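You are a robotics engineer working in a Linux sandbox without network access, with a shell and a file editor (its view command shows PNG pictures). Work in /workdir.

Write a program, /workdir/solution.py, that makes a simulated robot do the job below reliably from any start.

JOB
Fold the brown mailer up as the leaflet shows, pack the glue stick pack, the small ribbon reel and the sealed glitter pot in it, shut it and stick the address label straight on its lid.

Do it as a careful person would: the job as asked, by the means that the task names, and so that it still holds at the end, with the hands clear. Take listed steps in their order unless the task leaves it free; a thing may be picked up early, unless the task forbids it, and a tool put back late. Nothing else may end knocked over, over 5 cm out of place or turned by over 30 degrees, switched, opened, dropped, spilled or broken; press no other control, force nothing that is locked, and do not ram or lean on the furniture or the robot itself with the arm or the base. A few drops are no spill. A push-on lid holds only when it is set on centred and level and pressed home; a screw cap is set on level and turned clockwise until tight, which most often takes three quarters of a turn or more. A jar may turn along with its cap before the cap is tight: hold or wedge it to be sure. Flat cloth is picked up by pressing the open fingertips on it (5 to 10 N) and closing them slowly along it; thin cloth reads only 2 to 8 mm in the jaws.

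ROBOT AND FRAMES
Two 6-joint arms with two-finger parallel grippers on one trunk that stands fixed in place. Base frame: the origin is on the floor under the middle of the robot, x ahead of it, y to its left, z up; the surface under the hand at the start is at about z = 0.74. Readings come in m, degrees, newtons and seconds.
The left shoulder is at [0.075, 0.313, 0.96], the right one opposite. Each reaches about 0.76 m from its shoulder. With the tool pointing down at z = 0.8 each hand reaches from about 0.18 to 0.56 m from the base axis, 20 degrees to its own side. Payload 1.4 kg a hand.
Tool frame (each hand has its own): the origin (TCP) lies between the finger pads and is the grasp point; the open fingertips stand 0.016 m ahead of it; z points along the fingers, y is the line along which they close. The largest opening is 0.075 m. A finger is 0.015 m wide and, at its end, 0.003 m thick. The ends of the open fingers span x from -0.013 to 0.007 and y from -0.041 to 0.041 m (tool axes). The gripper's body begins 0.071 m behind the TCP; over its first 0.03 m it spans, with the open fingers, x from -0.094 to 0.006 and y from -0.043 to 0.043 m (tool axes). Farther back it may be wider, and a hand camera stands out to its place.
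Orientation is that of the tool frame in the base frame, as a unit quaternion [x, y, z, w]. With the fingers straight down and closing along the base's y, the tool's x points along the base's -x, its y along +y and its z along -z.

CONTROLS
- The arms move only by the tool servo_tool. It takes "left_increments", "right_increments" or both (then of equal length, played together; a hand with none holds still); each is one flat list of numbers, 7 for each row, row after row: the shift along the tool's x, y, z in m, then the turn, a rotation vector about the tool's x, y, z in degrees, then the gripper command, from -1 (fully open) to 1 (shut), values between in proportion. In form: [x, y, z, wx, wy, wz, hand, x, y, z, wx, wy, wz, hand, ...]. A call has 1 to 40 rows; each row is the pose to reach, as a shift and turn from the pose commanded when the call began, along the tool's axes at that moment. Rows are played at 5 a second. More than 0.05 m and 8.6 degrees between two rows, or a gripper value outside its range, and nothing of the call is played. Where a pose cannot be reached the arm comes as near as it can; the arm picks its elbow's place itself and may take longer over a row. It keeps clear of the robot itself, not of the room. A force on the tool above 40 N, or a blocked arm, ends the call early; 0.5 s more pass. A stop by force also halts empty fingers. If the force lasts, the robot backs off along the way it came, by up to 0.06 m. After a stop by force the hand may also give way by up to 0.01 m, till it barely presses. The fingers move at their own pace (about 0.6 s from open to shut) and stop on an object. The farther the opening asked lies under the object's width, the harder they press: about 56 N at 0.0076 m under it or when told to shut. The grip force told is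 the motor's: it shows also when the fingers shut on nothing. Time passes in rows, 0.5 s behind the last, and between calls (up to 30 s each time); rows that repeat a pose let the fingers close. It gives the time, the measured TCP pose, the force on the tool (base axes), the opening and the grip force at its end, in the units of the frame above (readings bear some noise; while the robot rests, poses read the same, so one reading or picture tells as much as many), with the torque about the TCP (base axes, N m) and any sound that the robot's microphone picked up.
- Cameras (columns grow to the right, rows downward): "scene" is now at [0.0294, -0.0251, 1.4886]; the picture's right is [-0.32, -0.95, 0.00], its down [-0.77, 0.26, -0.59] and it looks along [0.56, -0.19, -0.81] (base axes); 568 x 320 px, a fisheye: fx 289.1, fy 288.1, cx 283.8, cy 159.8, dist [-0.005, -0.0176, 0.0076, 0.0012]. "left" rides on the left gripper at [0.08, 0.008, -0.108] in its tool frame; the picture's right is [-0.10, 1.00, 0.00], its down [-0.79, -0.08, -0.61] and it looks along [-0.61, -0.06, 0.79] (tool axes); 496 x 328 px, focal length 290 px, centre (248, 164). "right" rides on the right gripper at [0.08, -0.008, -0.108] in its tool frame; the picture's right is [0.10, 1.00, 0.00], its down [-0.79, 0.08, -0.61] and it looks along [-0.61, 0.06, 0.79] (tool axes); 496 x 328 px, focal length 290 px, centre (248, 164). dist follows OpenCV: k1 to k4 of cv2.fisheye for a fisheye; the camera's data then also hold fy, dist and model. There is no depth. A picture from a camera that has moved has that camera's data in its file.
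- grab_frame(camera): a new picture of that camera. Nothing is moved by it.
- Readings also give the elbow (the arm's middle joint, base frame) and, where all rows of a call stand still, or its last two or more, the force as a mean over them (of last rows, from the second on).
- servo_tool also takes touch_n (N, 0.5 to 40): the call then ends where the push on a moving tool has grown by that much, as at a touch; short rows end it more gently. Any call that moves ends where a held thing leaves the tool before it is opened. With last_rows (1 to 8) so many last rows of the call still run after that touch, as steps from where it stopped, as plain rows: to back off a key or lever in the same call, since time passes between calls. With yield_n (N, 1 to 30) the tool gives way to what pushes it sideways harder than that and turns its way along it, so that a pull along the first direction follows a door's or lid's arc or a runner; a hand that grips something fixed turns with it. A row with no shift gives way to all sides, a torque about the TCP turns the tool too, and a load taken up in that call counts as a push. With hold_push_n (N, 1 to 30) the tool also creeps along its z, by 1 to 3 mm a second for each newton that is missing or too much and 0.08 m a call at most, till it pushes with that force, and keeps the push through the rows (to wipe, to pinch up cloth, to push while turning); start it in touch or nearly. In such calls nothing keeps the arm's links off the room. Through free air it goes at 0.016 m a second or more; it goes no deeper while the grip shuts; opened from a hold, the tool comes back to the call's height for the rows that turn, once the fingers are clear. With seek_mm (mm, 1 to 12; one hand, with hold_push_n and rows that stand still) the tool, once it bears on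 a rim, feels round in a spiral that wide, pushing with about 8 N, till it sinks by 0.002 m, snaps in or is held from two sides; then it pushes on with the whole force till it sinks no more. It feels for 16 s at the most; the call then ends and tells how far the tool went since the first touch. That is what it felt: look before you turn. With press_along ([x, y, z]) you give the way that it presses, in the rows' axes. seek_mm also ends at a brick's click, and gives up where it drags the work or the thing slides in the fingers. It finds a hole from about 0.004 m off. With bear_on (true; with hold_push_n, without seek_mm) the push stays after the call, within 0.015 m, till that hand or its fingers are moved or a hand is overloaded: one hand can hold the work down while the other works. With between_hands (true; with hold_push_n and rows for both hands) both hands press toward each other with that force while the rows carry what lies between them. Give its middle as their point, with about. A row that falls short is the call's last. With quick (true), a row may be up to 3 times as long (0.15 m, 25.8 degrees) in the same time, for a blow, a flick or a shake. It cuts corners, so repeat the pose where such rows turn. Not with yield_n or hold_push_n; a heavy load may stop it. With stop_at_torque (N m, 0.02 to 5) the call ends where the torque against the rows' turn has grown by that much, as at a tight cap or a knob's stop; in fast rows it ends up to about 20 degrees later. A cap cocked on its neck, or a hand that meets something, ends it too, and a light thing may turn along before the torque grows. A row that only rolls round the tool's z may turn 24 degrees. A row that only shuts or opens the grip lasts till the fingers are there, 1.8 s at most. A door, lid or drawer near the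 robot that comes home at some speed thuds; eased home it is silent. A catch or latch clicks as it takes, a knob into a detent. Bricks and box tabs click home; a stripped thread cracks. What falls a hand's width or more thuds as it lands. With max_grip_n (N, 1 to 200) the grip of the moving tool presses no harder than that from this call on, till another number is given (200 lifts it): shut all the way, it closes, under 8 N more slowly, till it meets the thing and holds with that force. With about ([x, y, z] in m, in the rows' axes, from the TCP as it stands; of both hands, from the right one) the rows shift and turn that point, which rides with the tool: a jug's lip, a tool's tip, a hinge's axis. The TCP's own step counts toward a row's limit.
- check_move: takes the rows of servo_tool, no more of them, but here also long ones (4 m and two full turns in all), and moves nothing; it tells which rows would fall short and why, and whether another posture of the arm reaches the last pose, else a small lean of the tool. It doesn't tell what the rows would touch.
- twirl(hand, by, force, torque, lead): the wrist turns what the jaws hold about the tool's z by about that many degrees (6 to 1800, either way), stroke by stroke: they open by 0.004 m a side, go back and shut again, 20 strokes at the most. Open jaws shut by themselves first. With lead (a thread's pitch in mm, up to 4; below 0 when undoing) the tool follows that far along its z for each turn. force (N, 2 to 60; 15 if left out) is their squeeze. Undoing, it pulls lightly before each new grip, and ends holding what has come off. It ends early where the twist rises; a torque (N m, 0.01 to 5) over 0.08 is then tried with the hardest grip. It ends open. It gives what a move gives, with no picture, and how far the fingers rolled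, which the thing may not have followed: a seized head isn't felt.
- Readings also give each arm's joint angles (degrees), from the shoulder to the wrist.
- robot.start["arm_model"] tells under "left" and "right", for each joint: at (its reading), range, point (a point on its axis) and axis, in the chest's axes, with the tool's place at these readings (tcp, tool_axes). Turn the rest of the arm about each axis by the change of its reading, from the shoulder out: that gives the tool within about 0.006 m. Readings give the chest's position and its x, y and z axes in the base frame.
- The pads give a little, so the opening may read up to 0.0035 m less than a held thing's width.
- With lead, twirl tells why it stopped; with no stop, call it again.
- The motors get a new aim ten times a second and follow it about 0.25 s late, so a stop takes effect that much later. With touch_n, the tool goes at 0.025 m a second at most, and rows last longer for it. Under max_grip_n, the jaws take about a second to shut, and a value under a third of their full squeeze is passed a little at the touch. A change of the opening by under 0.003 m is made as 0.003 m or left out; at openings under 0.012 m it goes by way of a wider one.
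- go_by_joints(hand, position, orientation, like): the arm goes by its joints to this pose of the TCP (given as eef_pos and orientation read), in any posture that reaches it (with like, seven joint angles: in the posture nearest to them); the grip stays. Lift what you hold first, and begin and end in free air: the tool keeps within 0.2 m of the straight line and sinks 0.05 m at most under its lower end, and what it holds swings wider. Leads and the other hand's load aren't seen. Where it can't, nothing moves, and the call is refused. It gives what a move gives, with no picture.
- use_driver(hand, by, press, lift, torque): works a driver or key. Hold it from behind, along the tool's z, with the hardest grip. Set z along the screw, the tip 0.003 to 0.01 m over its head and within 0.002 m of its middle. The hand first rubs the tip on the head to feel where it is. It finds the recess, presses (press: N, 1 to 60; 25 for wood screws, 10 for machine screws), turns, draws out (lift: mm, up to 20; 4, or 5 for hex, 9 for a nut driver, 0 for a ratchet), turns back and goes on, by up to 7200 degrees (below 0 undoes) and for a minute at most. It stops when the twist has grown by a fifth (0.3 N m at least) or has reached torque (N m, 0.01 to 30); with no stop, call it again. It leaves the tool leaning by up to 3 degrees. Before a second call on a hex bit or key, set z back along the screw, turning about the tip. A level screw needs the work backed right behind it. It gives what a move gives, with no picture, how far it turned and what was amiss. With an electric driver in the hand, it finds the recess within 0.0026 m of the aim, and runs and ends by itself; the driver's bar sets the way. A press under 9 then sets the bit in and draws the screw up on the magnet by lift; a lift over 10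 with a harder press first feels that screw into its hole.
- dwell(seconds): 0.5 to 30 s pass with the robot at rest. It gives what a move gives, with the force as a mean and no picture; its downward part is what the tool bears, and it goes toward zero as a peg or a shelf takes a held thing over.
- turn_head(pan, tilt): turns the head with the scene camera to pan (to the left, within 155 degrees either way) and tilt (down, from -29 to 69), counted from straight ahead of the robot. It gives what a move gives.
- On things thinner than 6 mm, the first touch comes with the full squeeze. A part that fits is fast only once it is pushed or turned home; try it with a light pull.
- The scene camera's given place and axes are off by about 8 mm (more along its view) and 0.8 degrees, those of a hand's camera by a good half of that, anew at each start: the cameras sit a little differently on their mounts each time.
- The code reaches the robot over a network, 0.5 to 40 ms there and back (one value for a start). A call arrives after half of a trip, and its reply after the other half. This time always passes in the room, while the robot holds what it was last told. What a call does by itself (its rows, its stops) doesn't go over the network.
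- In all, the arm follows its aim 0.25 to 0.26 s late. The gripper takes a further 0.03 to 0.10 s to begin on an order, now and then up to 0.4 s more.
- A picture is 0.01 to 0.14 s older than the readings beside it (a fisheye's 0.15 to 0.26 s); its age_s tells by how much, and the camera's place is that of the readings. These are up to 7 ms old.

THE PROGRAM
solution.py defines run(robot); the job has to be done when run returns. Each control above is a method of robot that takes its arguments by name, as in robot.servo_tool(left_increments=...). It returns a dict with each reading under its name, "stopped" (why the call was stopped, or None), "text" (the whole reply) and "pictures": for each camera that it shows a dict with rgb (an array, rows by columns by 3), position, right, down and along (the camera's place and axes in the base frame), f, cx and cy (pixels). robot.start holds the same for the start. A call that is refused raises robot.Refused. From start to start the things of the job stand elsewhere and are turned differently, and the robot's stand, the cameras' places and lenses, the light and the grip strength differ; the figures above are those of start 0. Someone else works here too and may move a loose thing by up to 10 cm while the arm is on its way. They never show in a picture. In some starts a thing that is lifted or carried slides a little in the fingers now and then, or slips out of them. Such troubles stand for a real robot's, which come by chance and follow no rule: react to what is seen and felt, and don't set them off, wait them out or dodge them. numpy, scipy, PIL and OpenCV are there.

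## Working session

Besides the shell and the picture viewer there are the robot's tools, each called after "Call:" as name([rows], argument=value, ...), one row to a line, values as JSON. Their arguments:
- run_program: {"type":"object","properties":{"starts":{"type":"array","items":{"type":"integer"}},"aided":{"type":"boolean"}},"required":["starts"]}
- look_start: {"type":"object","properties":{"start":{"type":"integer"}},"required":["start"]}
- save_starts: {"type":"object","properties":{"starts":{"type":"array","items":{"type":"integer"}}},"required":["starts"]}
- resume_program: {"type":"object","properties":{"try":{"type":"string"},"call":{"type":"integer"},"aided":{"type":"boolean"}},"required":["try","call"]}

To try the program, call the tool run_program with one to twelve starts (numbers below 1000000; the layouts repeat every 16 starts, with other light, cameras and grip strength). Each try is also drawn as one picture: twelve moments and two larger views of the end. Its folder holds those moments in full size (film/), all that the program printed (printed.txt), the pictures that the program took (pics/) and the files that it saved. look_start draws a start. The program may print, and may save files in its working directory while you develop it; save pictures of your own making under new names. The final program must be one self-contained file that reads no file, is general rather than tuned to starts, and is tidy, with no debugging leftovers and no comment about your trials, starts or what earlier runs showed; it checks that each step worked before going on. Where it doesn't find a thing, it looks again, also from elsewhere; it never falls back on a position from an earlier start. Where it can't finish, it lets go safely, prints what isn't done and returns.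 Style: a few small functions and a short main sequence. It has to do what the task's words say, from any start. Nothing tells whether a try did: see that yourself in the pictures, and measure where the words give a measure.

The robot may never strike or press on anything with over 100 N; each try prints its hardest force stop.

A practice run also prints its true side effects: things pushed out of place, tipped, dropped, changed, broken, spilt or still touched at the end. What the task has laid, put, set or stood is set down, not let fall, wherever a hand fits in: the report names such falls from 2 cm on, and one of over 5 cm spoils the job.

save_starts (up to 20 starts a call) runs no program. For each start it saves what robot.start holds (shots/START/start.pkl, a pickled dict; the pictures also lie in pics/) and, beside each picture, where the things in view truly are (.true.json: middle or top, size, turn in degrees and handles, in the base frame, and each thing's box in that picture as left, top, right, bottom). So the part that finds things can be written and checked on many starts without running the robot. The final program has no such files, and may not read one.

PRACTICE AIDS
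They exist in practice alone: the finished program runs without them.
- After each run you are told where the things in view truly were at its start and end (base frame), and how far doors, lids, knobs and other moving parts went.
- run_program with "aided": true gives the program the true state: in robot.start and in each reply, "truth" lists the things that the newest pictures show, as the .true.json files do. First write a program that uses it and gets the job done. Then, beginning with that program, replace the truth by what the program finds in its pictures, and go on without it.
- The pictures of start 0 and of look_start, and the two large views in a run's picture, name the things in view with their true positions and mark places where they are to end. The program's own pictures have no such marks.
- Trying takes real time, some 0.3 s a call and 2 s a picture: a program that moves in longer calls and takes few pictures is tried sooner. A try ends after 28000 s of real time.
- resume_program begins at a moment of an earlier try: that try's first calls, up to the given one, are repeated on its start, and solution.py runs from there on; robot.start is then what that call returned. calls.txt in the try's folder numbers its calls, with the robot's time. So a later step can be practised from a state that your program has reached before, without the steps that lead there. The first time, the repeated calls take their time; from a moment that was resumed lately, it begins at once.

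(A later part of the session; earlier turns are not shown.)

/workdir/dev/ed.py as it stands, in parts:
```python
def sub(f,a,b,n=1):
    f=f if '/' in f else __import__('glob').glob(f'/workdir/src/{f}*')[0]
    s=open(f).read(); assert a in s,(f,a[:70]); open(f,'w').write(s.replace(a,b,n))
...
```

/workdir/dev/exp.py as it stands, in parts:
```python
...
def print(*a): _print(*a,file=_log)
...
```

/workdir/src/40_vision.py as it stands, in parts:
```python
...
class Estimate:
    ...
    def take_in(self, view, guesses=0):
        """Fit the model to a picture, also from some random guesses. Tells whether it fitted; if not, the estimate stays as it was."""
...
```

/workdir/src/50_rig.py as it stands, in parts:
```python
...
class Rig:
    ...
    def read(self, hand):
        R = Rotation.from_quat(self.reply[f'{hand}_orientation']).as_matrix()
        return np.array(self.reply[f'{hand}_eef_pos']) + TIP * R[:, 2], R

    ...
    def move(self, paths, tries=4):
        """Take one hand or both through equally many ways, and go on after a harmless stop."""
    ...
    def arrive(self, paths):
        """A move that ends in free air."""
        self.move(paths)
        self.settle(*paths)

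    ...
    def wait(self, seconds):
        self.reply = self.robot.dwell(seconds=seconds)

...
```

```bash
cd /workdir; cat src/80_lid.py src/85_pack.py src/88_label.py dev/debug.py; diff -r src src_ctx13
```

```text
# ---------------------------------------------------------------- the lid

def hold_middle(rig, hand):
    """Press the base down between the folded wings."""
    mailer = rig.mailer(hand)
    hold = touching(mailer.at(0.003, 0.012, 0.003), mailer.tool(25, -25, 0))
    rig.arrive({hand: [backed(hold, 0.16), backed(hold, 0.07), raised(hold, 0.012)]})
    return press(rig, hand, hold, 18)


def trace(rig, hand, ways):
    """Go through these ways, each time making up for what the soft arm fell short of the one before."""
    extra = 0 * Z
    for way in ways:
        rig.move({hand: [way._replace(tip=way.tip + extra)]})
        extra = np.clip(extra + 0.7 * (way.tip + FLEX * way.force - rig.pose(hand)[0]), -0.02, 0.02)


def bend_wing(rig, hand):
    """Push a wing round with one finger, while the lid leans forward under the push, and pinch it flat against the lid."""
    mailer, wing = rig.mailer(hand), f'{hand} wing'

    def way(angle, opening, effort=0., gap=0.):
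        effort *= np.clip((angle - rig.known.angle(wing)) / 25, 0, 1)
        lean, radius = between(angle, (45, 70, 95, 145), ((11, 0.035), (6, 0.031), (0, 0.029), (0, 0.035)))
        push = Hinge(rig, wing, 0.153, {'lid': rig.known.angle('lid') + lean * min(1, effort)}).push(angle, radius, R, effort, gap)
        return push._replace(tip=push.tip + opening / 2 * R[:, 1] * np.sign(R[:, 1] @ mailer.v), opening=opening, step=0.015)

    for turn in 0, 5, 10:
        R = mailer.tool(45, -0.7 * turn, 180 + 1.4 * turn)
        if rig.reaches(hand, [way(0, 0.05), way(170, 0.)], 6):
            break
    rig.arrive({hand: [backed(way(0, 0.05, gap=0.016), 0.09)]})
    rig.glance(hand)
    rig.arrive({hand: [way(0, 0.05, gap=0.016)]})
    trace(rig, hand, [way(angle, 0.05, effort) for angle, effort in ((15, 1.8), (30, 1.4), (43, 1.2), (56, 1), (70, 0.9), (85, 0.8), (100, 0.7))])
    step_through(rig, hand, [way(120, 0.04, 0.4), way(145, 0.028), way(165, 0.014), way(168, 0.)])
    last = way(85, 0.05, gap=0.012)
    step_through(rig, hand, [way(145, 0.03), way(115, 0.045), last])
    rig.arrive({hand: [backed(last, 0.08)]})
    rig.known.expect(wing, 90, 3)


def hold_wall(rig, hand, newtons):
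    """Press on the top of a side wall, clear of the lid."""
    aim = lambda mailer: touching(mailer.at(0.086, -0.02, 0.056), mailer.tool(32, -10, 270))
    rig.arrive({hand: [backed(aim(rig.mailer(hand)), 0.1), backed(aim(rig.mailer(hand)), 0.05)]})
    rig.glance(hand)
    hold = aim(rig.mailer(hand))
    rig.arrive({hand: [raised(hold, 0.012)]})
    rig.move({hand: [hold._replace(step=0.004), raised(hold, -0.004)._replace(step=0.004), hold._replace(force=-newtons * Z, step=0.012)]})
    if rig.pose(hand)[0][2] < hold.tip[2] - 0.02:
        raise Trouble('the finger slid off the side wall')
    return hold._replace(force=-newtons * Z, step=0.012)


def tilted(mailer, forward):
    """A tool that closes along v and leans to its own side, turned forward about the lid's crease."""
    return spin(forward * np.cross(mailer.v, Z)) @ mailer.tool(34, 0, 0)


def bend_flap(rig, hand):
    """Take the tuck flap between the jaws and turn it forward, while the lid leans back to make room for the arm."""
    def way(lid, flap, effort=0., opening=0.):
        hinge = Hinge(rig, 'flap', 0, {'lid': lid})
        return Way(hinge.point + 0.012 * hinge.along(flap), tilted(rig.mailer(hand), lid + flap), opening, -4 * effort * hinge.square, 0.015)

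    first, last = way(rig.known.angle('lid'), rig.known.angle('flap'), opening=0.05), way(-40, 57, opening=0.03)
    rig.arrive({hand: [backed(first, 0.06), first]})
    if rig.grip(hand, 0) < 0.001:
        raise Trouble('the flap was missed')
    rig.move({hand: [way(0, 20, 0.7), way(-15, 60, 1), way(-42, 85, 1), way(-70, 100, 1)]})
    rig.wait(10)
    rig.move({hand: [way(-55, 80, 0.5), last._replace(opening=0.)]})
    rig.grip(hand, last.opening)
    rig.arrive({hand: [backed(last, 0.08)]})
    rig.known.expect('lid', -36, 5)
    rig.known.expect('flap', 57, 6)


def astride(rig, lid, flap, closing=0., inward=0., gap=0.):
    """The way that puts one fingertip on the flap and the other on the lid, or level behind it, and turns the lid with a force."""
    hinge = Hinge(rig, 'flap', -0.04, {'lid': lid})
    front = hinge.point + 0.034 * hinge.along(flap) - (HALF_CARD + gap) * hinge.along(flap + 90)
    across = hinge.point - 0.025 * hinge.flat - HALF_CARD * hinge.square - front
    across = max(0.012, across @ rig.mailer().v) * rig.mailer().v + max(0, across[2]) * Z
    R = tilted(rig.mailer(), max(np.degrees(np.arcsin(unit(across)[2])), 5 - 0.6 * lid))
    return Way(front + across / 2 - 0.004 * R[:, 2], R, np.linalg.norm(across), closing * hinge.square - inward * hinge.flat, 0.015)


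def tuck_flap(rig):
    """Lower the lid by its flap, pinch the corner between them, and carry it down till the flap is inside the front wall."""
    way = lambda *args: astride(rig, *args)
    lid, flap = rig.known.angle('lid'), rig.known.angle('flap')
    first, last = way(lid, flap, 0, 0, 0.022), on_lid(rig, 72, 8, 0.05, 6)
    rig.arrive({'right': [backed(first, 0.07), first]})
    lowering = [((lid - 12) / 2, flap + 3, 0.4, 0.2), (-12, 63, 0.5, 0.3), (8, 72, 0.5, 1), (22, 85, 0.5, 1.7), (24, 105, 0, 2.5),
                (27, 122, 0.5, 2.5), (40, 123, 1.5, 2.5), (52, 123, 1.5, 2.5), (62, 123, 1.5, 2.5)]
    trace(rig, 'right', [way(*stage) for stage in lowering if stage[0] > lid or stage[1] > 100])
    step_through(rig, 'right', [way(67, 123, 2.5, 2.5), on_lid(rig, 68, 40, 0.033, 4), on_lid(rig, 69, 20, 0.035, 5), last])
    if rig.pose('right')[0][2] < last.tip[2] - 0.018:
        raise Trouble('the flap slipped away')


def on_lid(rig, lid, forward, opening, newtons):
    """The way in which the rear fingertip presses the lid down at this angle."""
    hinge, R = Hinge(rig, 'flap', -0.04, {'lid': lid}), tilted(rig.mailer(), forward)
    across = R[:, 1] * np.sign(R[:, 1] @ rig.mailer().v)
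    return Way(hinge.point - 0.023 * hinge.flat - HALF_CARD * hinge.square - opening / 2 * across - 0.004 * R[:, 2], R, opening, -newtons * Z, 0.012)


def press_lid(rig):
    last = on_lid(rig, 90, 8, 0.05, 13)
    step_through(rig, 'right', [on_lid(rig, 82, 8, 0.05, 8), last])
    rig.wait(10)
    let_go(rig, {'right': last}, 0.06)
    rig.known.expect('lid', 91, 3)
    rig.known.expect('flap', 90, 3)


# ---------------------------------------------------------------- packing

BEDS = {PACK.name: (0.0, 0.029), REEL.name: (-0.024, -0.001), POT.name: (0.037, -0.003)}


def search(rig, thing, near, reach):
    """Look for a thing with the scene camera, turned this way and that."""
    for pan, tilt in (0, 62), (25 * np.sign(near[1]), 60), (45 * np.sign(near[1]), 50):
        rig.turn_head(pan, tilt)
        seen = rig.spot('scene', thing, near, reach)
        if seen:
            return seen
    raise Trouble(f'the {thing.name} is not to be seen')


def hovering(thing, way):
    """The way from which the hand's camera sees a thing, clear of the fingers, that is to be taken in this way."""
    return Way(way.tip + way.R @ [0.8 * thing.corners.max() - 0.03, 0, -0.1], way.R, OPEN)


def grasp_of(rig, thing, seen):
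    """The way to take an item, with the lowest corner of the fingers just over the table, and the lean of the tool in it."""
    home, opening = np.degrees(np.arctan2(*(shoulder('left') - seen.centre)[1::-1])), min(OPEN, np.ptp(thing.corners[:, 0]) + 0.03)
    if thing is PACK:
        tools = [(seen.yaw + turn, lean, tilt, abs(lean - 15) / 3 + abs(tilt) / 2) for turn in (-90, 90) for lean in (-15, 0, 15, 30) for tilt in (-15, 0, 15)]
    else:
        tools = [(home + turn, lean, 0, abs(lean - 22) / 2 + abs(turn) / 15 + 6 * (lean < 12))
                 for turn in range(-100, 101, 20) for lean in (-20, -10, 0, 12, 22, 32)]
    choices = []
    for heading, lean, tilt, cost in tools:
        R = leaning(heading, lean, tilt)
        tip = np.r_[seen.centre[:2] + (0.007 * R[:, 2] + 0.004 * R[:, 0])[:2], TABLE + 0.002 + np.abs(R[2, :2]) @ [0.006, opening / 2]]
        way = Way(tip, R, opening, step=0.012)
        over = hovering(thing, way)
        cost += 200 * max(0, STAND[0] + 0.02 - (over.tip + R @ [0.08, 0, -0.124])[0]) + np.linalg.norm(spin_between(rig.pose('left')[1], R)) / 50
        choices.append((rig.ease('left', [way, over]) - cost, way, lean))
    return max(choices, key=lambda choice: choice[0])[1:]


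def watch(rig, thing, seen):
    """Look at an item with the left camera till two pictures show it in the same place."""
    height = seen.centre[2]
    for _ in range(4):
        rig.arrive({'left': [hovering(thing, grasp_of(rig, thing, seen)[0])]})
        before, seen = seen, rig.spot('left', thing, [*seen.centre[:2], height], 0.14)
        if not seen:
            raise Trouble(f'the {thing.name} is no longer there')
        if np.linalg.norm((seen.centre - before.centre)[:2]) < 0.006 and (thing is not PACK or abs(sind(seen.yaw - before.yaw)) < 0.15):
            break
    return seen


def pick(rig, thing, seen):
    """Take an item with the left hand."""
    way, lean = grasp_of(rig, thing, watch(rig, thing, seen))
    rig.move({'left': [backed(way, 0.05)._replace(step=0.03), raised(way, 0.016)._replace(step=0.012), way._replace(step=0.004)]})
    floor = rig.pose('left')[0][2] - way.tip[2]
    if floor > 0.019:
        raise Trouble(f'a finger landed on the {thing.name}')
    way = way._replace(tip=way.tip + (max(0, floor) + 0.001) * Z)
    rig.move({'left': [way]})
    if not (0.04 if thing is REEL else 0.012) < rig.grip('left', 0, max_grip_n=20) < np.ptp(thing.corners[:, 0]) + 0.009:
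        rig.grip('left', way.opening)
        raise Trouble(f'the {thing.name} was missed')
    rig.load['left'] = Load(way, lean)
    rig.arrive({'left': [Way(way.tip + 0.02 * Z, way.R, step=0.015), Way(way.tip + 0.075 * Z, way.R)]})


def lay_in(rig, thing):
    """Bring the held item in over the front wall, feel for the floor clear of those that lie there, and set it down in its place."""
    mailer, (u, v), lean = rig.mailer(), BEDS[thing.name], rig.load['left'].angle
    R = leaning(rig.known.pose[2] + 180, max(0, lean), -18) if thing is PACK else leaning(rig.known.pose[2] + 270, max(12, lean))
    way = lambda u, v, w, step, opening=0.: Way(mailer.at(u, v, w), R, opening, step=step)
    rig.arrive({'left': [way(u / 2, -0.08, 0.085, 0.03), way(u / 2, -0.002, 0.082, 0.02), way(u / 2, -0.002, 0.048, 0.012)]})
    if rig.width('left') < 0.01:
        raise Trouble(f'the {thing.name} slipped out')
    for short in 0.014, 0.022:
        rig.move({'left': [way(u, v - short, 0.044, 0.012), way(u, v - short, 0.026, 0.012), way(u, v - short, 0.005, 0.005)]})
        floor = rig.pose('left')[0][2] - TABLE
        if floor < 0.023:
            break
    rig.move({'left': [way(u, v - short, floor + 0.007, 0.005), way(u, v, floor + 0.007, 0.005), way(u, v, floor - 0.002, 0.005)]})
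    opening = rig.width('left') + 0.008
    rig.grip('left', opening, max_grip_n=200)
    rig.load.clear()
    rig.arrive({'left': [way(u, v - 0.003, 0.034, 0.012, opening), way(u / 2, -0.01, 0.07, 0.02, opening), way(u / 2, -0.08, 0.09, 0.04, opening)]})


# ---------------------------------------------------------------- the label

FEEDER_TOP, LID_TOP = 0.075, 0.0555
LABEL_U = 0.02    # the leaflet shows the label this far to the right of the lid's middle
BITE = 0.014      # how far the label's free end goes between the jaws
DIP = 40          # the slope at which the label is brought onto the lid


def pincer(place, dip, swing):
    """A tool that closes from above and below, points along v, is swung to the left and then dipped."""
    return spin(-dip * place.u) @ spin(swing * Z) @ frame(place.v, -place.u)


def label_way(mailer, height, swing, shift=(0, 0)):
    """The way that holds the label's near end at this height over the lid, with its far end over or on its place."""
    free = 0.075 - BITE
    v = 0.038 - np.sqrt(free ** 2 - min(height, free * sind(DIP)) ** 2)
    return Way(mailer.at(LABEL_U + 0.004 + shift[0], v + shift[1], LID_TOP + height), pincer(mailer, DIP, swing), step=0.005)


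def letting_go(mailer, way):
    """The ways in which the jaws open and are drawn off the label's near end."""
    loose = way._replace(tip=way.tip + 0.007 * spin(-DIP * mailer.u) @ Z, opening=0.014)
    out = loose._replace(tip=loose.tip + 0.022 * mailer.u - 0.014 * mailer.v + 0.003 * Z)
    return [loose, out, out._replace(tip=out.tip + 0.04 * mailer.u + 0.005 * Z, step=0.012)]


def label_grasp(rig, seen):
    """The ways to look at the label, to come to its free end and to take it, and the tool's swing, with which the lid is in reach too."""
    label, choices = Place([*seen.centre[:2], seen.yaw]), []
    for swing in 24, 31, 38, 45, 52, 60:
        low = label_way(rig.mailer(), 0.005, swing)
        laying = [low, *letting_go(rig.mailer(), low)]
        for dip in 25, 35, 45:
            way = Way(label.at(0.004, BITE - 0.0375, seen.centre[2] - TABLE - 0.001), pincer(label, dip, swing), 0.03, step=0.012)
            before = way._replace(tip=way.tip - 0.028 * label.v + 0.003 * Z)
            ways = [raised(backed(way, 0.05), 0.035), before, way]
            choices.append((rig.ease('right', [*ways, raised(way, 0.05), *laying]) - dip / 5 - abs(swing - 31) / 5, ways, swing))
    return max(choices, key=lambda choice: choice[0])[1:]


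def peel_label(rig):
    """Take the label off its feeder."""
    park(rig, 'right', wide=True)
    seen = search(rig, LABEL, [0.45, -0.35, TABLE + FEEDER_TOP], 0.3)
    viewpoint = label_grasp(rig, seen)[0][0]
    rig.arrive({'right': [raised(viewpoint, 0.03), viewpoint]})
    seen = rig.spot_label('right', seen.centre, seen.yaw)
    if not seen:
        raise Trouble('the label is no longer there')
    (_, before, way), swing = label_grasp(rig, seen)
    rig.arrive({'right': [before, way]})
    if rig.grip('right', 0) > 0.002:
        rig.grip('right', way.opening)
        rig.arrive({'right': [before]})
        raise Trouble('the jaws caught the feeder')
    rig.load['right'] = Load(way, swing)
    rig.arrive({'right': [Way(way.tip + height * Z, way.R, step=step) for height, step in ((0.02, 0.008), (0.05, 0.008), (0.085, 0.02))]})


def overlook_lid(rig):
    """Bring the left camera over the lid."""
    rig.arrive({'left': [Way(rig.mailer().at(-0.03, -0.01, 0.185), rig.mailer().tool(-25, -15, 150))]})
    rig.glance('left')
    return rig.mailer()


def label_on_lid(rig):
    return rig.spot_label('left', overlook_lid(rig).at(LABEL_U, 0, LID_TOP), rig.known.pose[2])


def line_up_label(rig):
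    """Hold the label over the lid and correct its place by the other hand's camera. Tells the swing and the shift."""
    mailer, swing, shift = overlook_lid(rig), rig.load['right'].angle, np.zeros(2)
    rig.move({'right': [label_way(mailer, 0.09, swing, (0.06, 0))._replace(step=0.03)]})
    for _ in range(4):
        rig.arrive({'right': [label_way(mailer, 0.055, swing, shift)._replace(step=0.02)]})
< truncated lines 288-333 >
...; s.start = robot.start; s.Refused = robot.Refused; s.calls = 0; s.T = {}; s.seen = []; s.note(robot.start); s.t0 = time.time(); s.time = 0
    def note(s, r):
        if r.get('truth'): s.seen = [short(t['name']) for t in r['truth']]
        for t in r.get('truth') or []: s.T[short(t['name'])] = t
        s.time = r.get('time_s', 0)
    def __getattr__(s, name):
        def call(**kw):
            s.calls += 1; r = getattr(s.r, name)(**kw); s.note(r)
            extra = [l for l in r.get('text', '').split('\n') if l and not l.startswith(('left_', 'right_', 'time_s', 'chest', 'head', 'left joints', 'right joints', 'stops so far'))]
            if extra and name != 'grab_frame': log('   >>', ' | '.join(extra)[:300])
            return r
        return call
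    shown = {}
    def changed(s):
        o = [n for n in sorted(s.T) if 'now' in s.T[n] and abs(s.T[n]['now'] - s.shown.get(n, 0)) > 0.9]
        s.shown.update({n: s.T[n]['now'] for n in o})
        return ' '.join(f"{tiny(n)}={s.T[n]['now']:.0f}" for n in o)
    def angles(s):
        m = s.T.get('brown mailer')
        if not m: return ''
        return f"{fmt(1000 * np.array(m['centre']))} {m['yaw']:.0f} t{m['tilt']} " + s.changed()
_move, _view, _take, _wait = Rig.move, Rig.view, Estimate.take_in, Rig.wait
_shots = []
def _dbg_move(rig, paths, *a, **k):
    who = [f.name for f in traceback.extract_stack()[:-1] if not f.name.startswith(('_', '<')) and f.name not in ('step_through', 'move', 'arrive', 'trace')][-1]
    try: _move(rig, paths, *a, **k)
    except Trouble as t:
        log('   !!', t, {h: [round(rig.command(h, w)[1]) for w in ws] for h, ws in paths.items()}); raise
    finally:
        m = rig.mailer(); o = f'{rig.robot.calls} {who}:'
        for h, ws in paths.items():
            tip = rig.pose(h)[0]
            o += f" {h[0]}{fmt(m.axes.T @ (tip - m.origin) * 1000)} e{fmt(m.axes.T @ (tip - ws[-1].tip) * 1000)} F{fmt(m.axes.T @ rig.reply[h + '_contact_force'])} w{rig.width(h) * 1000:.0f}" + (f"/{rig.reply[h + '_finger_force']:.0f}N" if rig.reply[h + '_finger_force'] > 1 and rig.width(h) > 0.0008 else '')
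        if who != 'park': log(o, '|', rig.robot.angles())
_grip = Rig.grip
def _dbg_grip(rig, hand, opening, **k):
    w = _grip(rig, hand, opening, **k); m = rig.mailer()
    log(f"{rig.robot.calls} grip {hand[0]}{fmt(m.axes.T @ (rig.pose(hand)[0] - m.origin) * 1000)} F{fmt(m.axes.T @ rig.reply[hand + '_contact_force'])} w{w * 1000:.1f}/{rig.reply[hand + '_finger_force']:.0f}N |", rig.robot.angles()); return w
Rig.grip = _dbg_grip
def _dbg_wait(rig, s):
    _wait(rig, s)
    if s > 0.6: log(rig.robot.calls, 'wait', s, '|', rig.robot.angles())
def _dbg_view(rig, camera):
    t = dict(rig.robot.T); v = _view(rig, camera); global _rig; _rig = rig
    pickle.dump(dict(name=camera, picture=v.picture, poses=v.poses, openings=v.openings, state=rig.known.state.copy(), covariance=rig.known.covariance.copy(), truth=dict(rig.robot.T), seen=rig.robot.seen), open(f'view{rig.robot.calls:04d}.pkl', 'wb'))
    return v
def _dbg_take(known, view, *a):
    before = known.state.copy(); ok = _take(known, view, *a); f = support(known.state, view); o = ''
    if view.name in SIDE:
        rel = lambda st: Place(st[POSE]).axes.T @ (as_it_is(view.name, st[ARM[view.name]], *view.poses[view.name])[0] - Place(st[POSE]).origin) * 1000
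        o = f'dtip{fmt(rel(known.state) - rel(before))}'
    log(f'{_rig.robot.calls}   look {view.name} {"ok" if ok else "FAIL"} n{len(f)} {f.mean() if len(f) else 0:.2f} {o} {fmt(known.pose * [1000, 1000, 1])}', ' '.join(f'{tiny(c)}={known.angle(c):.0f}~{known.spread(c):.0f}' for c in CREASES if abs(known.angle(c)) > 2.5), '|', _rig.robot.angles())
    return ok
Rig.move, Rig.view, Estimate.take_in, Rig.wait = _dbg_move, _dbg_view, _dbg_take, _dbg_wait
def mark(rig, name):
    pickle.dump(dict(calls=rig.robot.calls, T=rig.robot.T, state=rig.known.state, covariance=rig.known.covariance, rig={k: v for k, v in vars(rig).items() if k not in ('robot', 'reply', 'known', 'room', 'last', 'load')}, room=vars(rig.room) if getattr(rig, 'room', None) else None), open(f'mark_{name}.pkl', 'wb'))
    log(f'== {name}: call {rig.robot.calls}, t={rig.robot.time:.0f} s, real {time.time() - rig.robot.t0:.0f} s')
def begin(robot, run=None, name=None):
    rig = Rig(Proxy(robot))
    if run:
        d = pickle.load(open(glob.glob(f'/workdir/runs/{run}*/mark_{name}.pkl')[0], 'rb'))
        if d.get('room'): rig.room = Room.__new__(Room); vars(rig.room).update(d['room'])
        vars(rig).update(d['rig']); rig.known.state, rig.known.covariance, rig.robot.calls = d['state'], d['covariance'], d['calls']; rig.robot.T = {**d['T'], **rig.robot.T}
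    return rig
def run(robot):
    try: test(robot)
    except Exception: log(traceback.format_exc()[-900:])
def cheat(rig):
    for c in CREASES:
        t = rig.robot.T.get(c) or rig.robot.T.get(c.replace(' top', ' top'))
        if t and 'now' in t: rig.known.expect(c, t['now'], 1.5)
TRUE = {'glue stick pack': 'glue stick pack', 'ribbon reel': 'small ribbon reel', 'glitter pot': 'sealed glitter pot', 'label': 'address label'}
_spot = Rig.spot
def _dbg_spot(rig, camera, thing, *a, **k):
    s = _spot(rig, camera, thing, *a, **k); t = rig.robot.T.get(TRUE[thing.name])
    log(f'{rig.robot.calls}   spot {camera} {thing.name}:', s and f'{fmt(s.centre * 1000)} y{s.yaw:.1f} f{s.fit:.2f}', t and f"| {fmt(np.array(t['centre']) * 1000)} y{t['yaw']:.0f} t{t['tilt']}")
    if CHEAT and t and camera != 'scene' and thing in (REEL, POT) and (not s or np.linalg.norm((s.centre - t['centre'])[:2]) > 0.015):
        log('   CHEAT spot'); m = rig.robot.T['brown mailer']; s = Sight(np.array(t['centre']) + np.r_[rig.known.pose[:2] - m['centre'][:2], 0], 0., 1.)
    return s
Rig.spot = _dbg_spot
_spot_label = Rig.spot_label
def _dbg_spot_label(rig, camera, *a, **k):
    s = _spot_label(rig, camera, *a, **k); t = rig.robot.T.get('address label')
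    log(f'{rig.robot.calls}   spot {camera} label:', s and f'{fmt(s.centre * 1000)} y{s.yaw:.1f} f{s.fit:.2f}', t and f"| {fmt(np.array(t['centre']) * 1000)} y{t['yaw']:.0f} t{t['tilt']}")
    return s
Rig.spot_label = _dbg_spot_label
def items(rig):
    m = rig.robot.T.get('brown mailer')
    if m:
        p = Place([*m['centre'][:2], m['yaw']])
        log('   items', ' '.join(f"{k.split()[-1]}{fmt(p.axes.T @ (t['centre'] - p.origin) * 1000)} y{wrap(t['yaw'] - m['yaw']):.0f} t{t['tilt']}" for k in TRUE.values() for t in [rig.robot.T.get(k)] if t))

CHEAT = False
_survey = survey
def survey(rig, creases):
    before = {c: rig.known.angle(c) for c in creases}; t0 = time.process_time()
    _survey(rig, creases); T = rig.robot.T
    log(f'{rig.robot.calls} SURVEY', ' '.join(f"{tiny(c)} {before[c]:.0f}>{rig.known.angle(c):.0f}/{T.get(c, {}).get('now', np.nan):.0f}" for c in creases), f'cpu{time.process_time() - t0:.1f}')
    pickle.dump(dict(creases=list(creases), before=before), open(f'survey{rig.robot.calls:04d}.pkl', 'wb'))
    if CHEAT:
        for c in CREASES:
            if 'now' in T.get(c, {}) and abs(T[c]['now'] - rig.known.angle(c)) > 8 and c in creases: log('   CHEAT', c); rig.known.expect(c, T[c]['now'], 2)
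_retreat = retreat
def retreat(rig, *hands):
    import sys
    log('   TROUBLE', sys._getframe(1).f_locals.get('trouble', 'inner')); _retreat(rig, *hands)
def go(robot, run=None, first=0, last=99):
    rig = begin(robot, run, f's{first}') if run else begin(robot)
    for k, step in list(enumerate(JOB, -1))[first + bool(run):last + 1]:
        log('--', k, step.name); carry_out(rig, step); mark(rig, f's{k + 1}')
        if 'pack' in step.name or 'label' in step.name: items(rig)
    leave(rig); log('ALL DONE')
diff -r src/40_vision.py src_ctx13/40_vision.py
193,194c193,194
<     def take_in(self, view, guesses=0):
<         """Fit the model to a picture, also from some random guesses. Tells whether it fitted; if not, the estimate stays as it was."""
---
>     def take_in(self, view):
>         """Fit the model to a picture. Tells whether it fitted; if not, the estimate stays as it was."""
198,199c198
<         starts = [self.state, *np.random.default_rng(0).multivariate_normal(self.state, self.covariance, guesses)]
<         state, covariance = max((refine(self.state, self.covariance, view, start) for start in starts), key=lambda fit: support(fit[0], view).sum())
---
>         state, covariance = refine(self.state, self.covariance, view, self.state)
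diff -r src/50_rig.py src_ctx13/50_rig.py
74,75c74
<         least = min(self.command(hand, way)[1] for way in ways)
<         return min(20, least) + 4 * min(0, least - 3)
---
>         return min(20, *(self.command(hand, way)[1] for way in ways))
135c134
<                 self.move({hand: [self.last[hand]._replace(force=0.75 * self.last[hand].force)]})
---
>                 self.move({hand: [self.last[hand]]})
255c254
<         if here.tip[2] < 0.97:
---
>         if here.tip[2] < 0.94:
318c317
<         if not rig.known.take_in(views[-1]) and not rig.known.take_in(views[-1], 40):
---
>         if not rig.known.take_in(views[-1]):
diff -r src/75_sides.py src_ctx13/75_sides.py
79c79
<     rig.move({hand: [way((160, 57), (170, 52)), way((135, 74), (153, 66)), way((108, 80), (140, 60), (-1, -0.5)), way((84, 68), (142, 26), (-1, -2))]})
---
>     rig.move({hand: [way((160, 57), (170, 52)), way((135, 74), (153, 66)), way((108, 80), (135, 66), (-1, -0.5)), way((84, 68), (132, 32), (-1, -2))]})
89c89
<     mailer = rig.mailer(hand)
---
>     mailer, clicks = rig.mailer(hand), rig.clicks
96c96
<         if rig.clicks:
---
>         if rig.clicks > clicks:
diff -r src/80_lid.py src_ctx13/80_lid.py
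70c70
<     first, last = way(rig.known.angle('lid'), rig.known.angle('flap'), opening=0.05), way(-40, 57, opening=0.03)
---
>     first, last = way(0, 0, opening=0.04), way(-40, 57, opening=0.03)
88c88
<     across = max(0.012, across @ rig.mailer().v) * rig.mailer().v + max(0, across[2]) * Z
---
>     across[2] = max(0, across[2])
97c97,98
<     first, last = way(lid, flap, 0, 0, 0.022), on_lid(rig, 72, 8, 0.05, 6)
---
>     first = way(lid, flap, 0, 0, 0.012)
>     first = first._replace(tip=first.tip + 0.015 * rig.mailer().v, opening=0.03)
102,104c103
<     step_through(rig, 'right', [way(67, 123, 2.5, 2.5), on_lid(rig, 68, 40, 0.033, 4), on_lid(rig, 69, 20, 0.035, 5), last])
<     if rig.pose('right')[0][2] < last.tip[2] - 0.018:
<         raise Trouble('the flap slipped away')
---
>     step_through(rig, 'right', [way(67, 123, 2.5, 2.5), on_lid(rig, 68, 40, 0.033, 4), on_lid(rig, 69, 20, 0.035, 5), on_lid(rig, 72, 8, 0.05, 6)])
diff -r src/85_pack.py src_ctx13/85_pack.py
27c27
<         tools = [(seen.yaw + turn, lean, tilt, abs(lean - 15) / 3 + abs(tilt) / 2) for turn in (-90, 90) for lean in (-15, 0, 15, 30) for tilt in (-15, 0, 15)]
---
>         tools = [(seen.yaw + turn, lean, tilt, abs(lean - 15) / 3 + abs(tilt) / 2) for turn in (-90, 90) for lean in (0, 15, 30) for tilt in (-15, 0, 15)]
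29,30c29
<         tools = [(home + turn, lean, 0, abs(lean - 22) / 2 + abs(turn) / 15 + 6 * (lean < 12))
<                  for turn in range(-100, 101, 20) for lean in (-20, -10, 0, 12, 22, 32)]
---
>         tools = [(home + turn, lean, 0, abs(lean - 22) / 2 + abs(turn) / 15) for turn in range(-100, 101, 20) for lean in (12, 22, 32)]
74c73
<     R = leaning(rig.known.pose[2] + 180, max(0, lean), -18) if thing is PACK else leaning(rig.known.pose[2] + 270, max(12, lean))
---
>     R = leaning(rig.known.pose[2] + 180, lean, -18) if thing is PACK else leaning(rig.known.pose[2] + 270, lean)
diff -r src/88_label.py src_ctx13/88_label.py
23,29d22
< def letting_go(mailer, way):
<     """The ways in which the jaws open and are drawn off the label's near end."""
<     loose = way._replace(tip=way.tip + 0.007 * spin(-DIP * mailer.u) @ Z, opening=0.014)
<     out = loose._replace(tip=loose.tip + 0.022 * mailer.u - 0.014 * mailer.v + 0.003 * Z)
<     return [loose, out, out._replace(tip=out.tip + 0.04 * mailer.u + 0.005 * Z, step=0.012)]
< 
< 
33c26
<     for swing in 24, 31, 38, 45, 52, 60:
---
>     for swing in 24, 31, 38, 45:
35d27
<         laying = [low, *letting_go(rig.mailer(), low)]
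40c32
<             choices.append((rig.ease('right', [*ways, raised(way, 0.05), *laying]) - dip / 5 - abs(swing - 31) / 5, ways, swing))
---
>             choices.append((rig.ease('right', [*ways, raised(way, 0.05), low]) - dip / 5 - abs(swing - 31) / 5, ways, swing))
60c52
<     rig.arrive({'right': [Way(way.tip + height * Z, way.R, step=step) for height, step in ((0.02, 0.008), (0.05, 0.008), (0.085, 0.02))]})
---
>     rig.arrive({'right': [Way(way.tip + height * Z, way.R, step=0.008) for height in (0.02, 0.05)]})
77d68
<     rig.move({'right': [label_way(mailer, 0.09, swing, (0.06, 0))._replace(step=0.03)]})
79c70
<         rig.arrive({'right': [label_way(mailer, 0.055, swing, shift)._replace(step=0.02)]})
---
>         rig.arrive({'right': [label_way(mailer, 0.055, swing, shift)._replace(step=0.03)]})
82c73
<         if not seen and rig.width('right') < 0.00012:
---
>         if not seen:
85,86d75
<         if not seen:
<             break
101a91,92
>     loose = ways[-1]._replace(tip=ways[-1].tip + 0.007 * spin(-DIP * mailer.u) @ Z, opening=0.014)
>     out = loose._replace(tip=loose.tip + 0.022 * mailer.u - 0.014 * mailer.v + 0.003 * Z)
103c94
<     rig.arrive({'right': letting_go(mailer, ways[-1])})
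---
>     rig.arrive({'right': [loose, out, out._replace(tip=out.tip + 0.04 * mailer.u + 0.005 * Z, step=0.012)]})
diff -r src/89_job.py src_ctx13/89_job.py
62,70c62,70
<     """Raise a side wall, roll its inner wall over the ears and press the tab home, unless it has clicked and stands."""
<     angle = lambda panel: rig.known.angle(f'{hand} {panel}')
<     if angle('outer') < 80 or not rig.clicks:
<         hold, rig.clicks = hold_base(rig, OTHER[hand], 17), 0
<         if angle('outer') < 80 and angle('top') + max(0, angle('inner')) < 30:
<             raise_side(rig, hand)
<             crease_top(rig, hand)
<         if angle('outer') < 80 and hand == 'right':
<             square_walls(rig)
---
>     """Raise a side wall, roll its inner wall over the ears and press the tab home."""
>     angle, clicks = lambda panel: rig.known.angle(f'{hand} {panel}'), rig.clicks
>     hold = hold_base(rig, OTHER[hand], 17)
>     if angle('top') + angle('inner') < 30:
>         raise_side(rig, hand)
>         crease_top(rig, hand)
>     if hand == 'right' and angle('outer') < 80:
>         square_walls(rig)
>     if angle('outer') < 80:
72,73c72,73
<         click_tab(rig, hand, seat_tab(rig, hand))
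<         let_go(rig, {OTHER[hand]: hold})
---
>     click_tab(rig, hand, seat_tab(rig, hand))
>     let_go(rig, {OTHER[hand]: hold})
75,76c75,76
<         rig.known.expect(f'{hand} {panel}', 90 if rig.clicks else 55, 1)
<     if not rig.clicks:
---
>         rig.known.expect(f'{hand} {panel}', 90 if rig.clicks > clicks else 55, 1)
>     if rig.clicks == clicks:
```

```bash
cd /workdir; sed -n 72,113p src/88_label.py; head -12 dev/debug.py; cat dev/full.py dev/t2.py; cat sm.sh lg.sh
```

```text
def line_up_label(rig):
    """Hold the label over the lid and correct its place by the other hand's camera. Tells the swing and the shift."""
    mailer, swing, shift = overlook_lid(rig), rig.load['right'].angle, np.zeros(2)
    rig.move({'right': [label_way(mailer, 0.09, swing, (0.06, 0))._replace(step=0.03)]})
    for _ in range(4):
        rig.arrive({'right': [label_way(mailer, 0.055, swing, shift)._replace(step=0.02)]})
        due = rig.pose('right')[0] + (0.0375 - BITE) * (cosd(DIP) * mailer.v - sind(DIP) * Z) - 0.004 * mailer.u
        seen = rig.spot_label('left', due, rig.known.pose[2], -DIP - 3)
        if not seen and rig.width('right') < 0.00012:
            rig.load.clear()
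            raise Trouble('the label is not in the hand')
        if not seen:
            break
        missed, turn = (due - seen.centre) @ mailer.axes[:, :2] - shift, rig.known.pose[2] - seen.yaw
        swing, shift = swing + turn, shift + missed + [(0.0375 - BITE) * sind(turn), 0]
        if abs(turn) < 1.5 and np.abs(missed).max() < 0.003:
            break
    return swing, shift


def lay_label(rig, swing, shift):
    """Lay the label down from its far end, hold that with the other hand, and draw the fingers out."""
    mailer = rig.mailer()
    ways = [label_way(mailer, height, swing, shift) for height in (0.04, 0.03, 0.02, 0.012, 0.007)]
    rig.move({'right': ways})
    hold = touching(mailer.at(LABEL_U, 0.02, LID_TOP), mailer.tool(-30, 0, 270))
    come_down(rig, {'left': hold})
    press(rig, 'left', hold, 6)
    rig.load.clear()
    rig.arrive({'right': letting_go(mailer, ways[-1])})
    let_go(rig, {'left': hold}, 0.02)
    park(rig, 'right')


def rub_label(rig):
    """Press the label on all over."""
    mailer = rig.mailer()
    for v, u in (0.026, 0.012), (0.026, -0.012), (0, -0.012), (0, 0.012), (-0.026, 0.012), (-0.026, -0.012):
        dab = touching(mailer.at(LABEL_U + u, v, LID_TOP), mailer.tool(-20, -10, 270))
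        rig.move({'left': [raised(dab, 0.012), dab._replace(step=0.004), dab._replace(force=-7 * Z), dab._replace(force=-7 * Z), raised(dab, 0.012)]})


# ================================================================ DEBUG (not part of the final program)
import pickle, time, traceback, os, glob, builtins
np.set_printoptions(precision=1, suppress=True, linewidth=200)
_log = open('log.txt', 'w', buffering=1)
def log(*a, **k): builtins.print(*a, file=_log, **k)
def fmt(v): return '(' + ' '.join(f'{x:.0f}' for x in v) + ')'
def short(n): return n.replace('brown mailer ', '').replace(' wall', '').replace('lid wing', 'wing').replace('tuck ', '')
def tiny(n): return n.replace('right ', 'R').replace('left ', 'L').replace(' ear', 'E')
class Proxy:
    def __init__(s, robot): s.r = robot; s.start = robot.start; s.Refused = robot.Refused; s.calls = 0; s.T = {}; s.seen = []; s.note(robot.start); s.t0 = time.time(); s.time = 0
TRIES = 3
def test(robot): go(robot)
def test(robot):
    rig = begin(robot)
    park(rig, *SIDE, wide=True); rig.known.state[POSE] = 0.42, -0.05, 0
    find_mailer(rig, range(0, 360, 5))
    for posture in (10, 0, 0), (30, 0, 95), (10, 0, 0), (20, 0, 0), (0, 0, 0), (10, 0, 0):
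        rig.arrive({'left': [viewing_way(rig, 'left', rig.mailer().at(0, 0.04), *posture)]})
        for k in range(3):
            log(posture, np.round(rig.reply['left_joint angles'], 1), np.round(rig.reply['left_eef_pos'], 4) * 1000)
            rig.view('left'); rig.wait(0.6)
#!/bin/bash
# summary of a multi-start run
for d in $(ls -d /workdir/runs/${1}_* | sort -V); do echo "## $(basename $d) $(grep '^==' $d/log.txt | tail -1)"; grep -E "TROUBLE|!!|^[A-Za-z<].*(Error|Trouble|Slip)|ALL DONE" $d/log.txt | cut -c1-${2:-110}; done
#!/bin/bash
d=/workdir/runs/${1}; [ -d $d ] || d=$(ls -d /workdir/runs/${1}* | tail -1); echo $d; cat $d/log.txt | sed -E "s/ 74[01]\) / /; s/ t0 / /" | cut -c1-${2:-150}
```

```bash
cd /workdir; cp -r src src_ctx14; cp src_ctx13/40_vision.py src/40_vision.py; python3 - <<'E'
exec(open('/workdir/dev/ed.py').read())
sub('50',"        if not rig.known.take_in(views[-1]) and not rig.known.take_in(views[-1], 40):","        if not rig.known.take_in(views[-1]):")
sub('50','''        """A move that ends in free air."""
        self.move(paths)
''','''        """A move that ends in free air, and lasts till the arms have stopped swaying."""
        self.move(paths)
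        for _ in range(8):
            before = [self.read(hand)[0] for hand in paths]
            self.wait(0.5)
            if np.abs(np.subtract(before, [self.read(hand)[0] for hand in paths])).max() < 0.0006:
                break
''')
E
./lg.sh 099_start27 170 | grep -nE "^--|SURVEY|>>|items|TROUBLE" | head -80; ls runs/099_start27 | grep -v -E "^view|^survey|^mark"
```

```text
2:-- -1 finding the blank
27:30 SURVEY  cpu0.4
29:-- 0 starting the walls
93:103 SURVEY back 27>25/25 front 23>20/22 cpu1.2
95:-- 1 folding the back wall
110:118 SURVEY back 88>90/92 cpu0.8
112:-- 2 turning the mailer
121:128 SURVEY back 90>90/91 cpu0.7
123:-- 3 folding the front wall
140:145 SURVEY back 76>76/78 front 88>85/87 cpu1.2
142:-- 4 folding the left ears
158:161 SURVEY back 76>82/84 front 85>80/82 LbackE 89>93/94 LfrontE 89>81/83 cpu1.9
160:-- 5 folding the right ears
177:178 SURVEY back 82>81/83 front 80>81/83 RbackE 89>90/90 RfrontE 89>84/85 cpu2.1
179:-- 6 starting the right wall
193:192 SURVEY Router 23>20/20 cpu0.7
195:-- 7 rolling the right wall
228:   >> heard: click
240:236 SURVEY Router 90>89/90 Rinner 90>78/87 cpu1.3
242:-- 8 starting the left wall
256:250 SURVEY Louter 23>19/20 cpu0.7
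258:-- 9 rolling the left wall
283:   >> heard: click
295:286 SURVEY Louter 90>90/90 Linner 90>87/92 cpu1.1
297:-- 10 folding the right wing
322:311 SURVEY lid 1>-1/-1 Rwing 90>81/91 cpu1.6
324:-- 11 folding the left wing
349:336 SURVEY lid -1>-1/-1 Lwing 90>84/88 cpu1.5
351:-- 12 folding the tuck flap
367:352 SURVEY lid -36>-39/-40 flap 57>55/58 cpu1.5
369:-- 13 packing the glue stick pack
387:371 SURVEY lid -39>-39/-40 flap 55>55/58 cpu1.3
389:   items pack(2 35 17) y-180 t90 reel(-359 -145 21) y-6 t22 pot(-278 55 25) y96 label(353 -38 75) y51 t0
390:-- 14 packing the ribbon reel
406:388 SURVEY lid -39>-39/-40 flap 55>55/58 cpu1.2
408:   items pack(3 35 17) y-180 t90 reel(-18 -8 15) y-68 pot(-277 56 25) y96 t0 label(353 -37 75) y51 t0
409:-- 15 packing the glitter pot
427:407 SURVEY lid -39>-39/-40 flap 55>55/58 cpu1.3
429:   items pack(2 36 17) y-180 t90 reel(-23 -9 15) y-74 pot(36 -12 16) y87 t0 label(346 -67 75) y47 t0
430:-- 16 shutting the lid
457:435 SURVEY lid 91>96/92 cpu0.9
459:-- 17 sticking the label on
493:471 SURVEY lid 96>96/91 cpu0.8
495:   items pack(2 35 17) y-180 t90 reel(-24 -10 15) y-74 pot(35 -12 16) y87 t0 label(22 -0 54) y0 t3
496:   TROUBLE inner
calls.txt
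film
film.png
log.txt
pics
printed.txt
solution.py
```

```bash
cd /workdir; cat > dev/tr.py <<'E'
import sys,glob,pickle,numpy as np
d=sys.argv[1]; key=sys.argv[2]
last=None
for f in sorted(glob.glob(f'/workdir/runs/{d}/view*.pkl')):
    v=pickle.load(open(f,'rb')); T=v['truth']
    for k in T:
        if key in k and k in v['seen']:
            c=(tuple(np.round(np.array(T[k]['centre'])*1000).astype(int)),round(T[k]['yaw']),T[k].get('tilt'))
            if last is None or np.abs(np.subtract(c[0],last[0])).max()>2 or abs(c[1]-last[1])>1: print(f[-8:-4],v['name'],k,c); last=c
E
python3 dev/tr.py 099_start27 "feeder"; python3 dev/tr.py 099_start27 "address"; cat runs/099_start27/printed.txt | head; ./lg.sh 099_start27 170 | sed -n '369,389p'
```

```text
0004 scene label feeder ((np.int64(426), np.int64(-299), np.int64(777)), -59, 0)
0176 scene label feeder ((np.int64(404), np.int64(-314), np.int64(777)), -41, 0)
0004 scene address label ((np.int64(387), np.int64(-323), np.int64(815)), -59, 0)
0176 scene address label ((np.int64(374), np.int64(-348), np.int64(815)), -41, 0)
0447 left address label ((np.int64(373), np.int64(-352), np.int64(883)), -42, 48)
0450 left address label ((np.int64(429), np.int64(-25), np.int64(828)), -88, 45)
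0452 left address label ((np.int64(433), np.int64(-26), np.int64(832)), -88, 44)
0466 left address label ((np.int64(425), np.int64(-27), np.int64(794)), -87, 3)
-- 13 packing the glue stick pack
354   spot scene glue stick pack: (486 396 761) y-94.0 f0.95 | (493 396 754) y174 t90
355 watch: l(-388 16 97) e(2 2 0) F(1 -4 -0) w75 | (423 5 742) -91 
356   spot left glue stick pack: (490 406 759) y-96.1 f0.97 | (493 396 754) y174 t90
357 watch: l(-402 16 98) e(-1 -1 1) F(1 -1 -1) w75 | (423 5 742) -91 
358   spot left glue stick pack: (490 407 758) y-96.1 f0.96 | (493 396 754) y174 t90
359 pick: l(-399 53 14) e(1 -1 10) F(-0 -2 6) w58 | (423 5 742) -91 
360 pick: l(-399 54 17) e(1 -0 2) F(-0 -2 -0) w58 | (423 5 742) -91 
361 grip l(-399 56 17) F(-0 -1 0) w17.4/17N | (423 5 742) -91 
362 pick: l(-398 52 88) e(1 -2 -2) F(-0 -1 -1) w17/17N | (423 5 742) -91 
363 lay_in: l(-4 -2 48) e(-4 -0 -0) F(1 0 1) w17/18N | (423 5 742) -91 
364 lay_in: l(3 18 21) e(3 3 16) F(-1 -3 7) w17/18N | (425 3 -91 
365 lay_in: l(2 30 22) e(2 1 3) F(1 -0 1) w17/18N | (425 3 -91 
366 grip l(1 31 22) F(0 -1 1) w25.5/0N | (424 3 -92 
367 lay_in: l(2 -79 90) e(2 1 -0) F(2 2 -0) w26 | (424 3 742) -92 
371   look scene ok n440 0.76  (425 7 -92) front=88~0 back=89~0 lid=-38~2 flap=54~2 LfrontE=81~1 LbackE=93~1 Louter=90~0 Ltop=90~1 Linner=87~1 Lwing=85~1 RfrontE=83~1 Rba
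371   look left ok n341 0.71 dtip(-1 -0 0) (426 7 -92) front=88~0 back=89~0 lid=-39~1 flap=55~1 LfrontE=81~1 LbackE=93~1 Louter=90~0 Ltop=90~1 Linner=87~1 Lwing=85~1 Rfro
371   look right ok n384 0.68 dtip(1 0 -0) (425 7 -92) front=87~0 back=89~0 lid=-39~1 flap=55~1 LfrontE=81~1 LbackE=93~1 Louter=90~0 Ltop=90~1 Linner=87~1 Lwing=85~1 Rfro
371 SURVEY lid -39>-39/-40 flap 55>55/58 cpu1.3
== s14: call 371, t=0 s, real 1897 s
   items pack(2 35 17) y-180 t90 reel(-359 -145 21) y-6 t22 pot(-278 55 25) y96 label(353 -38 75) y51 t0
```

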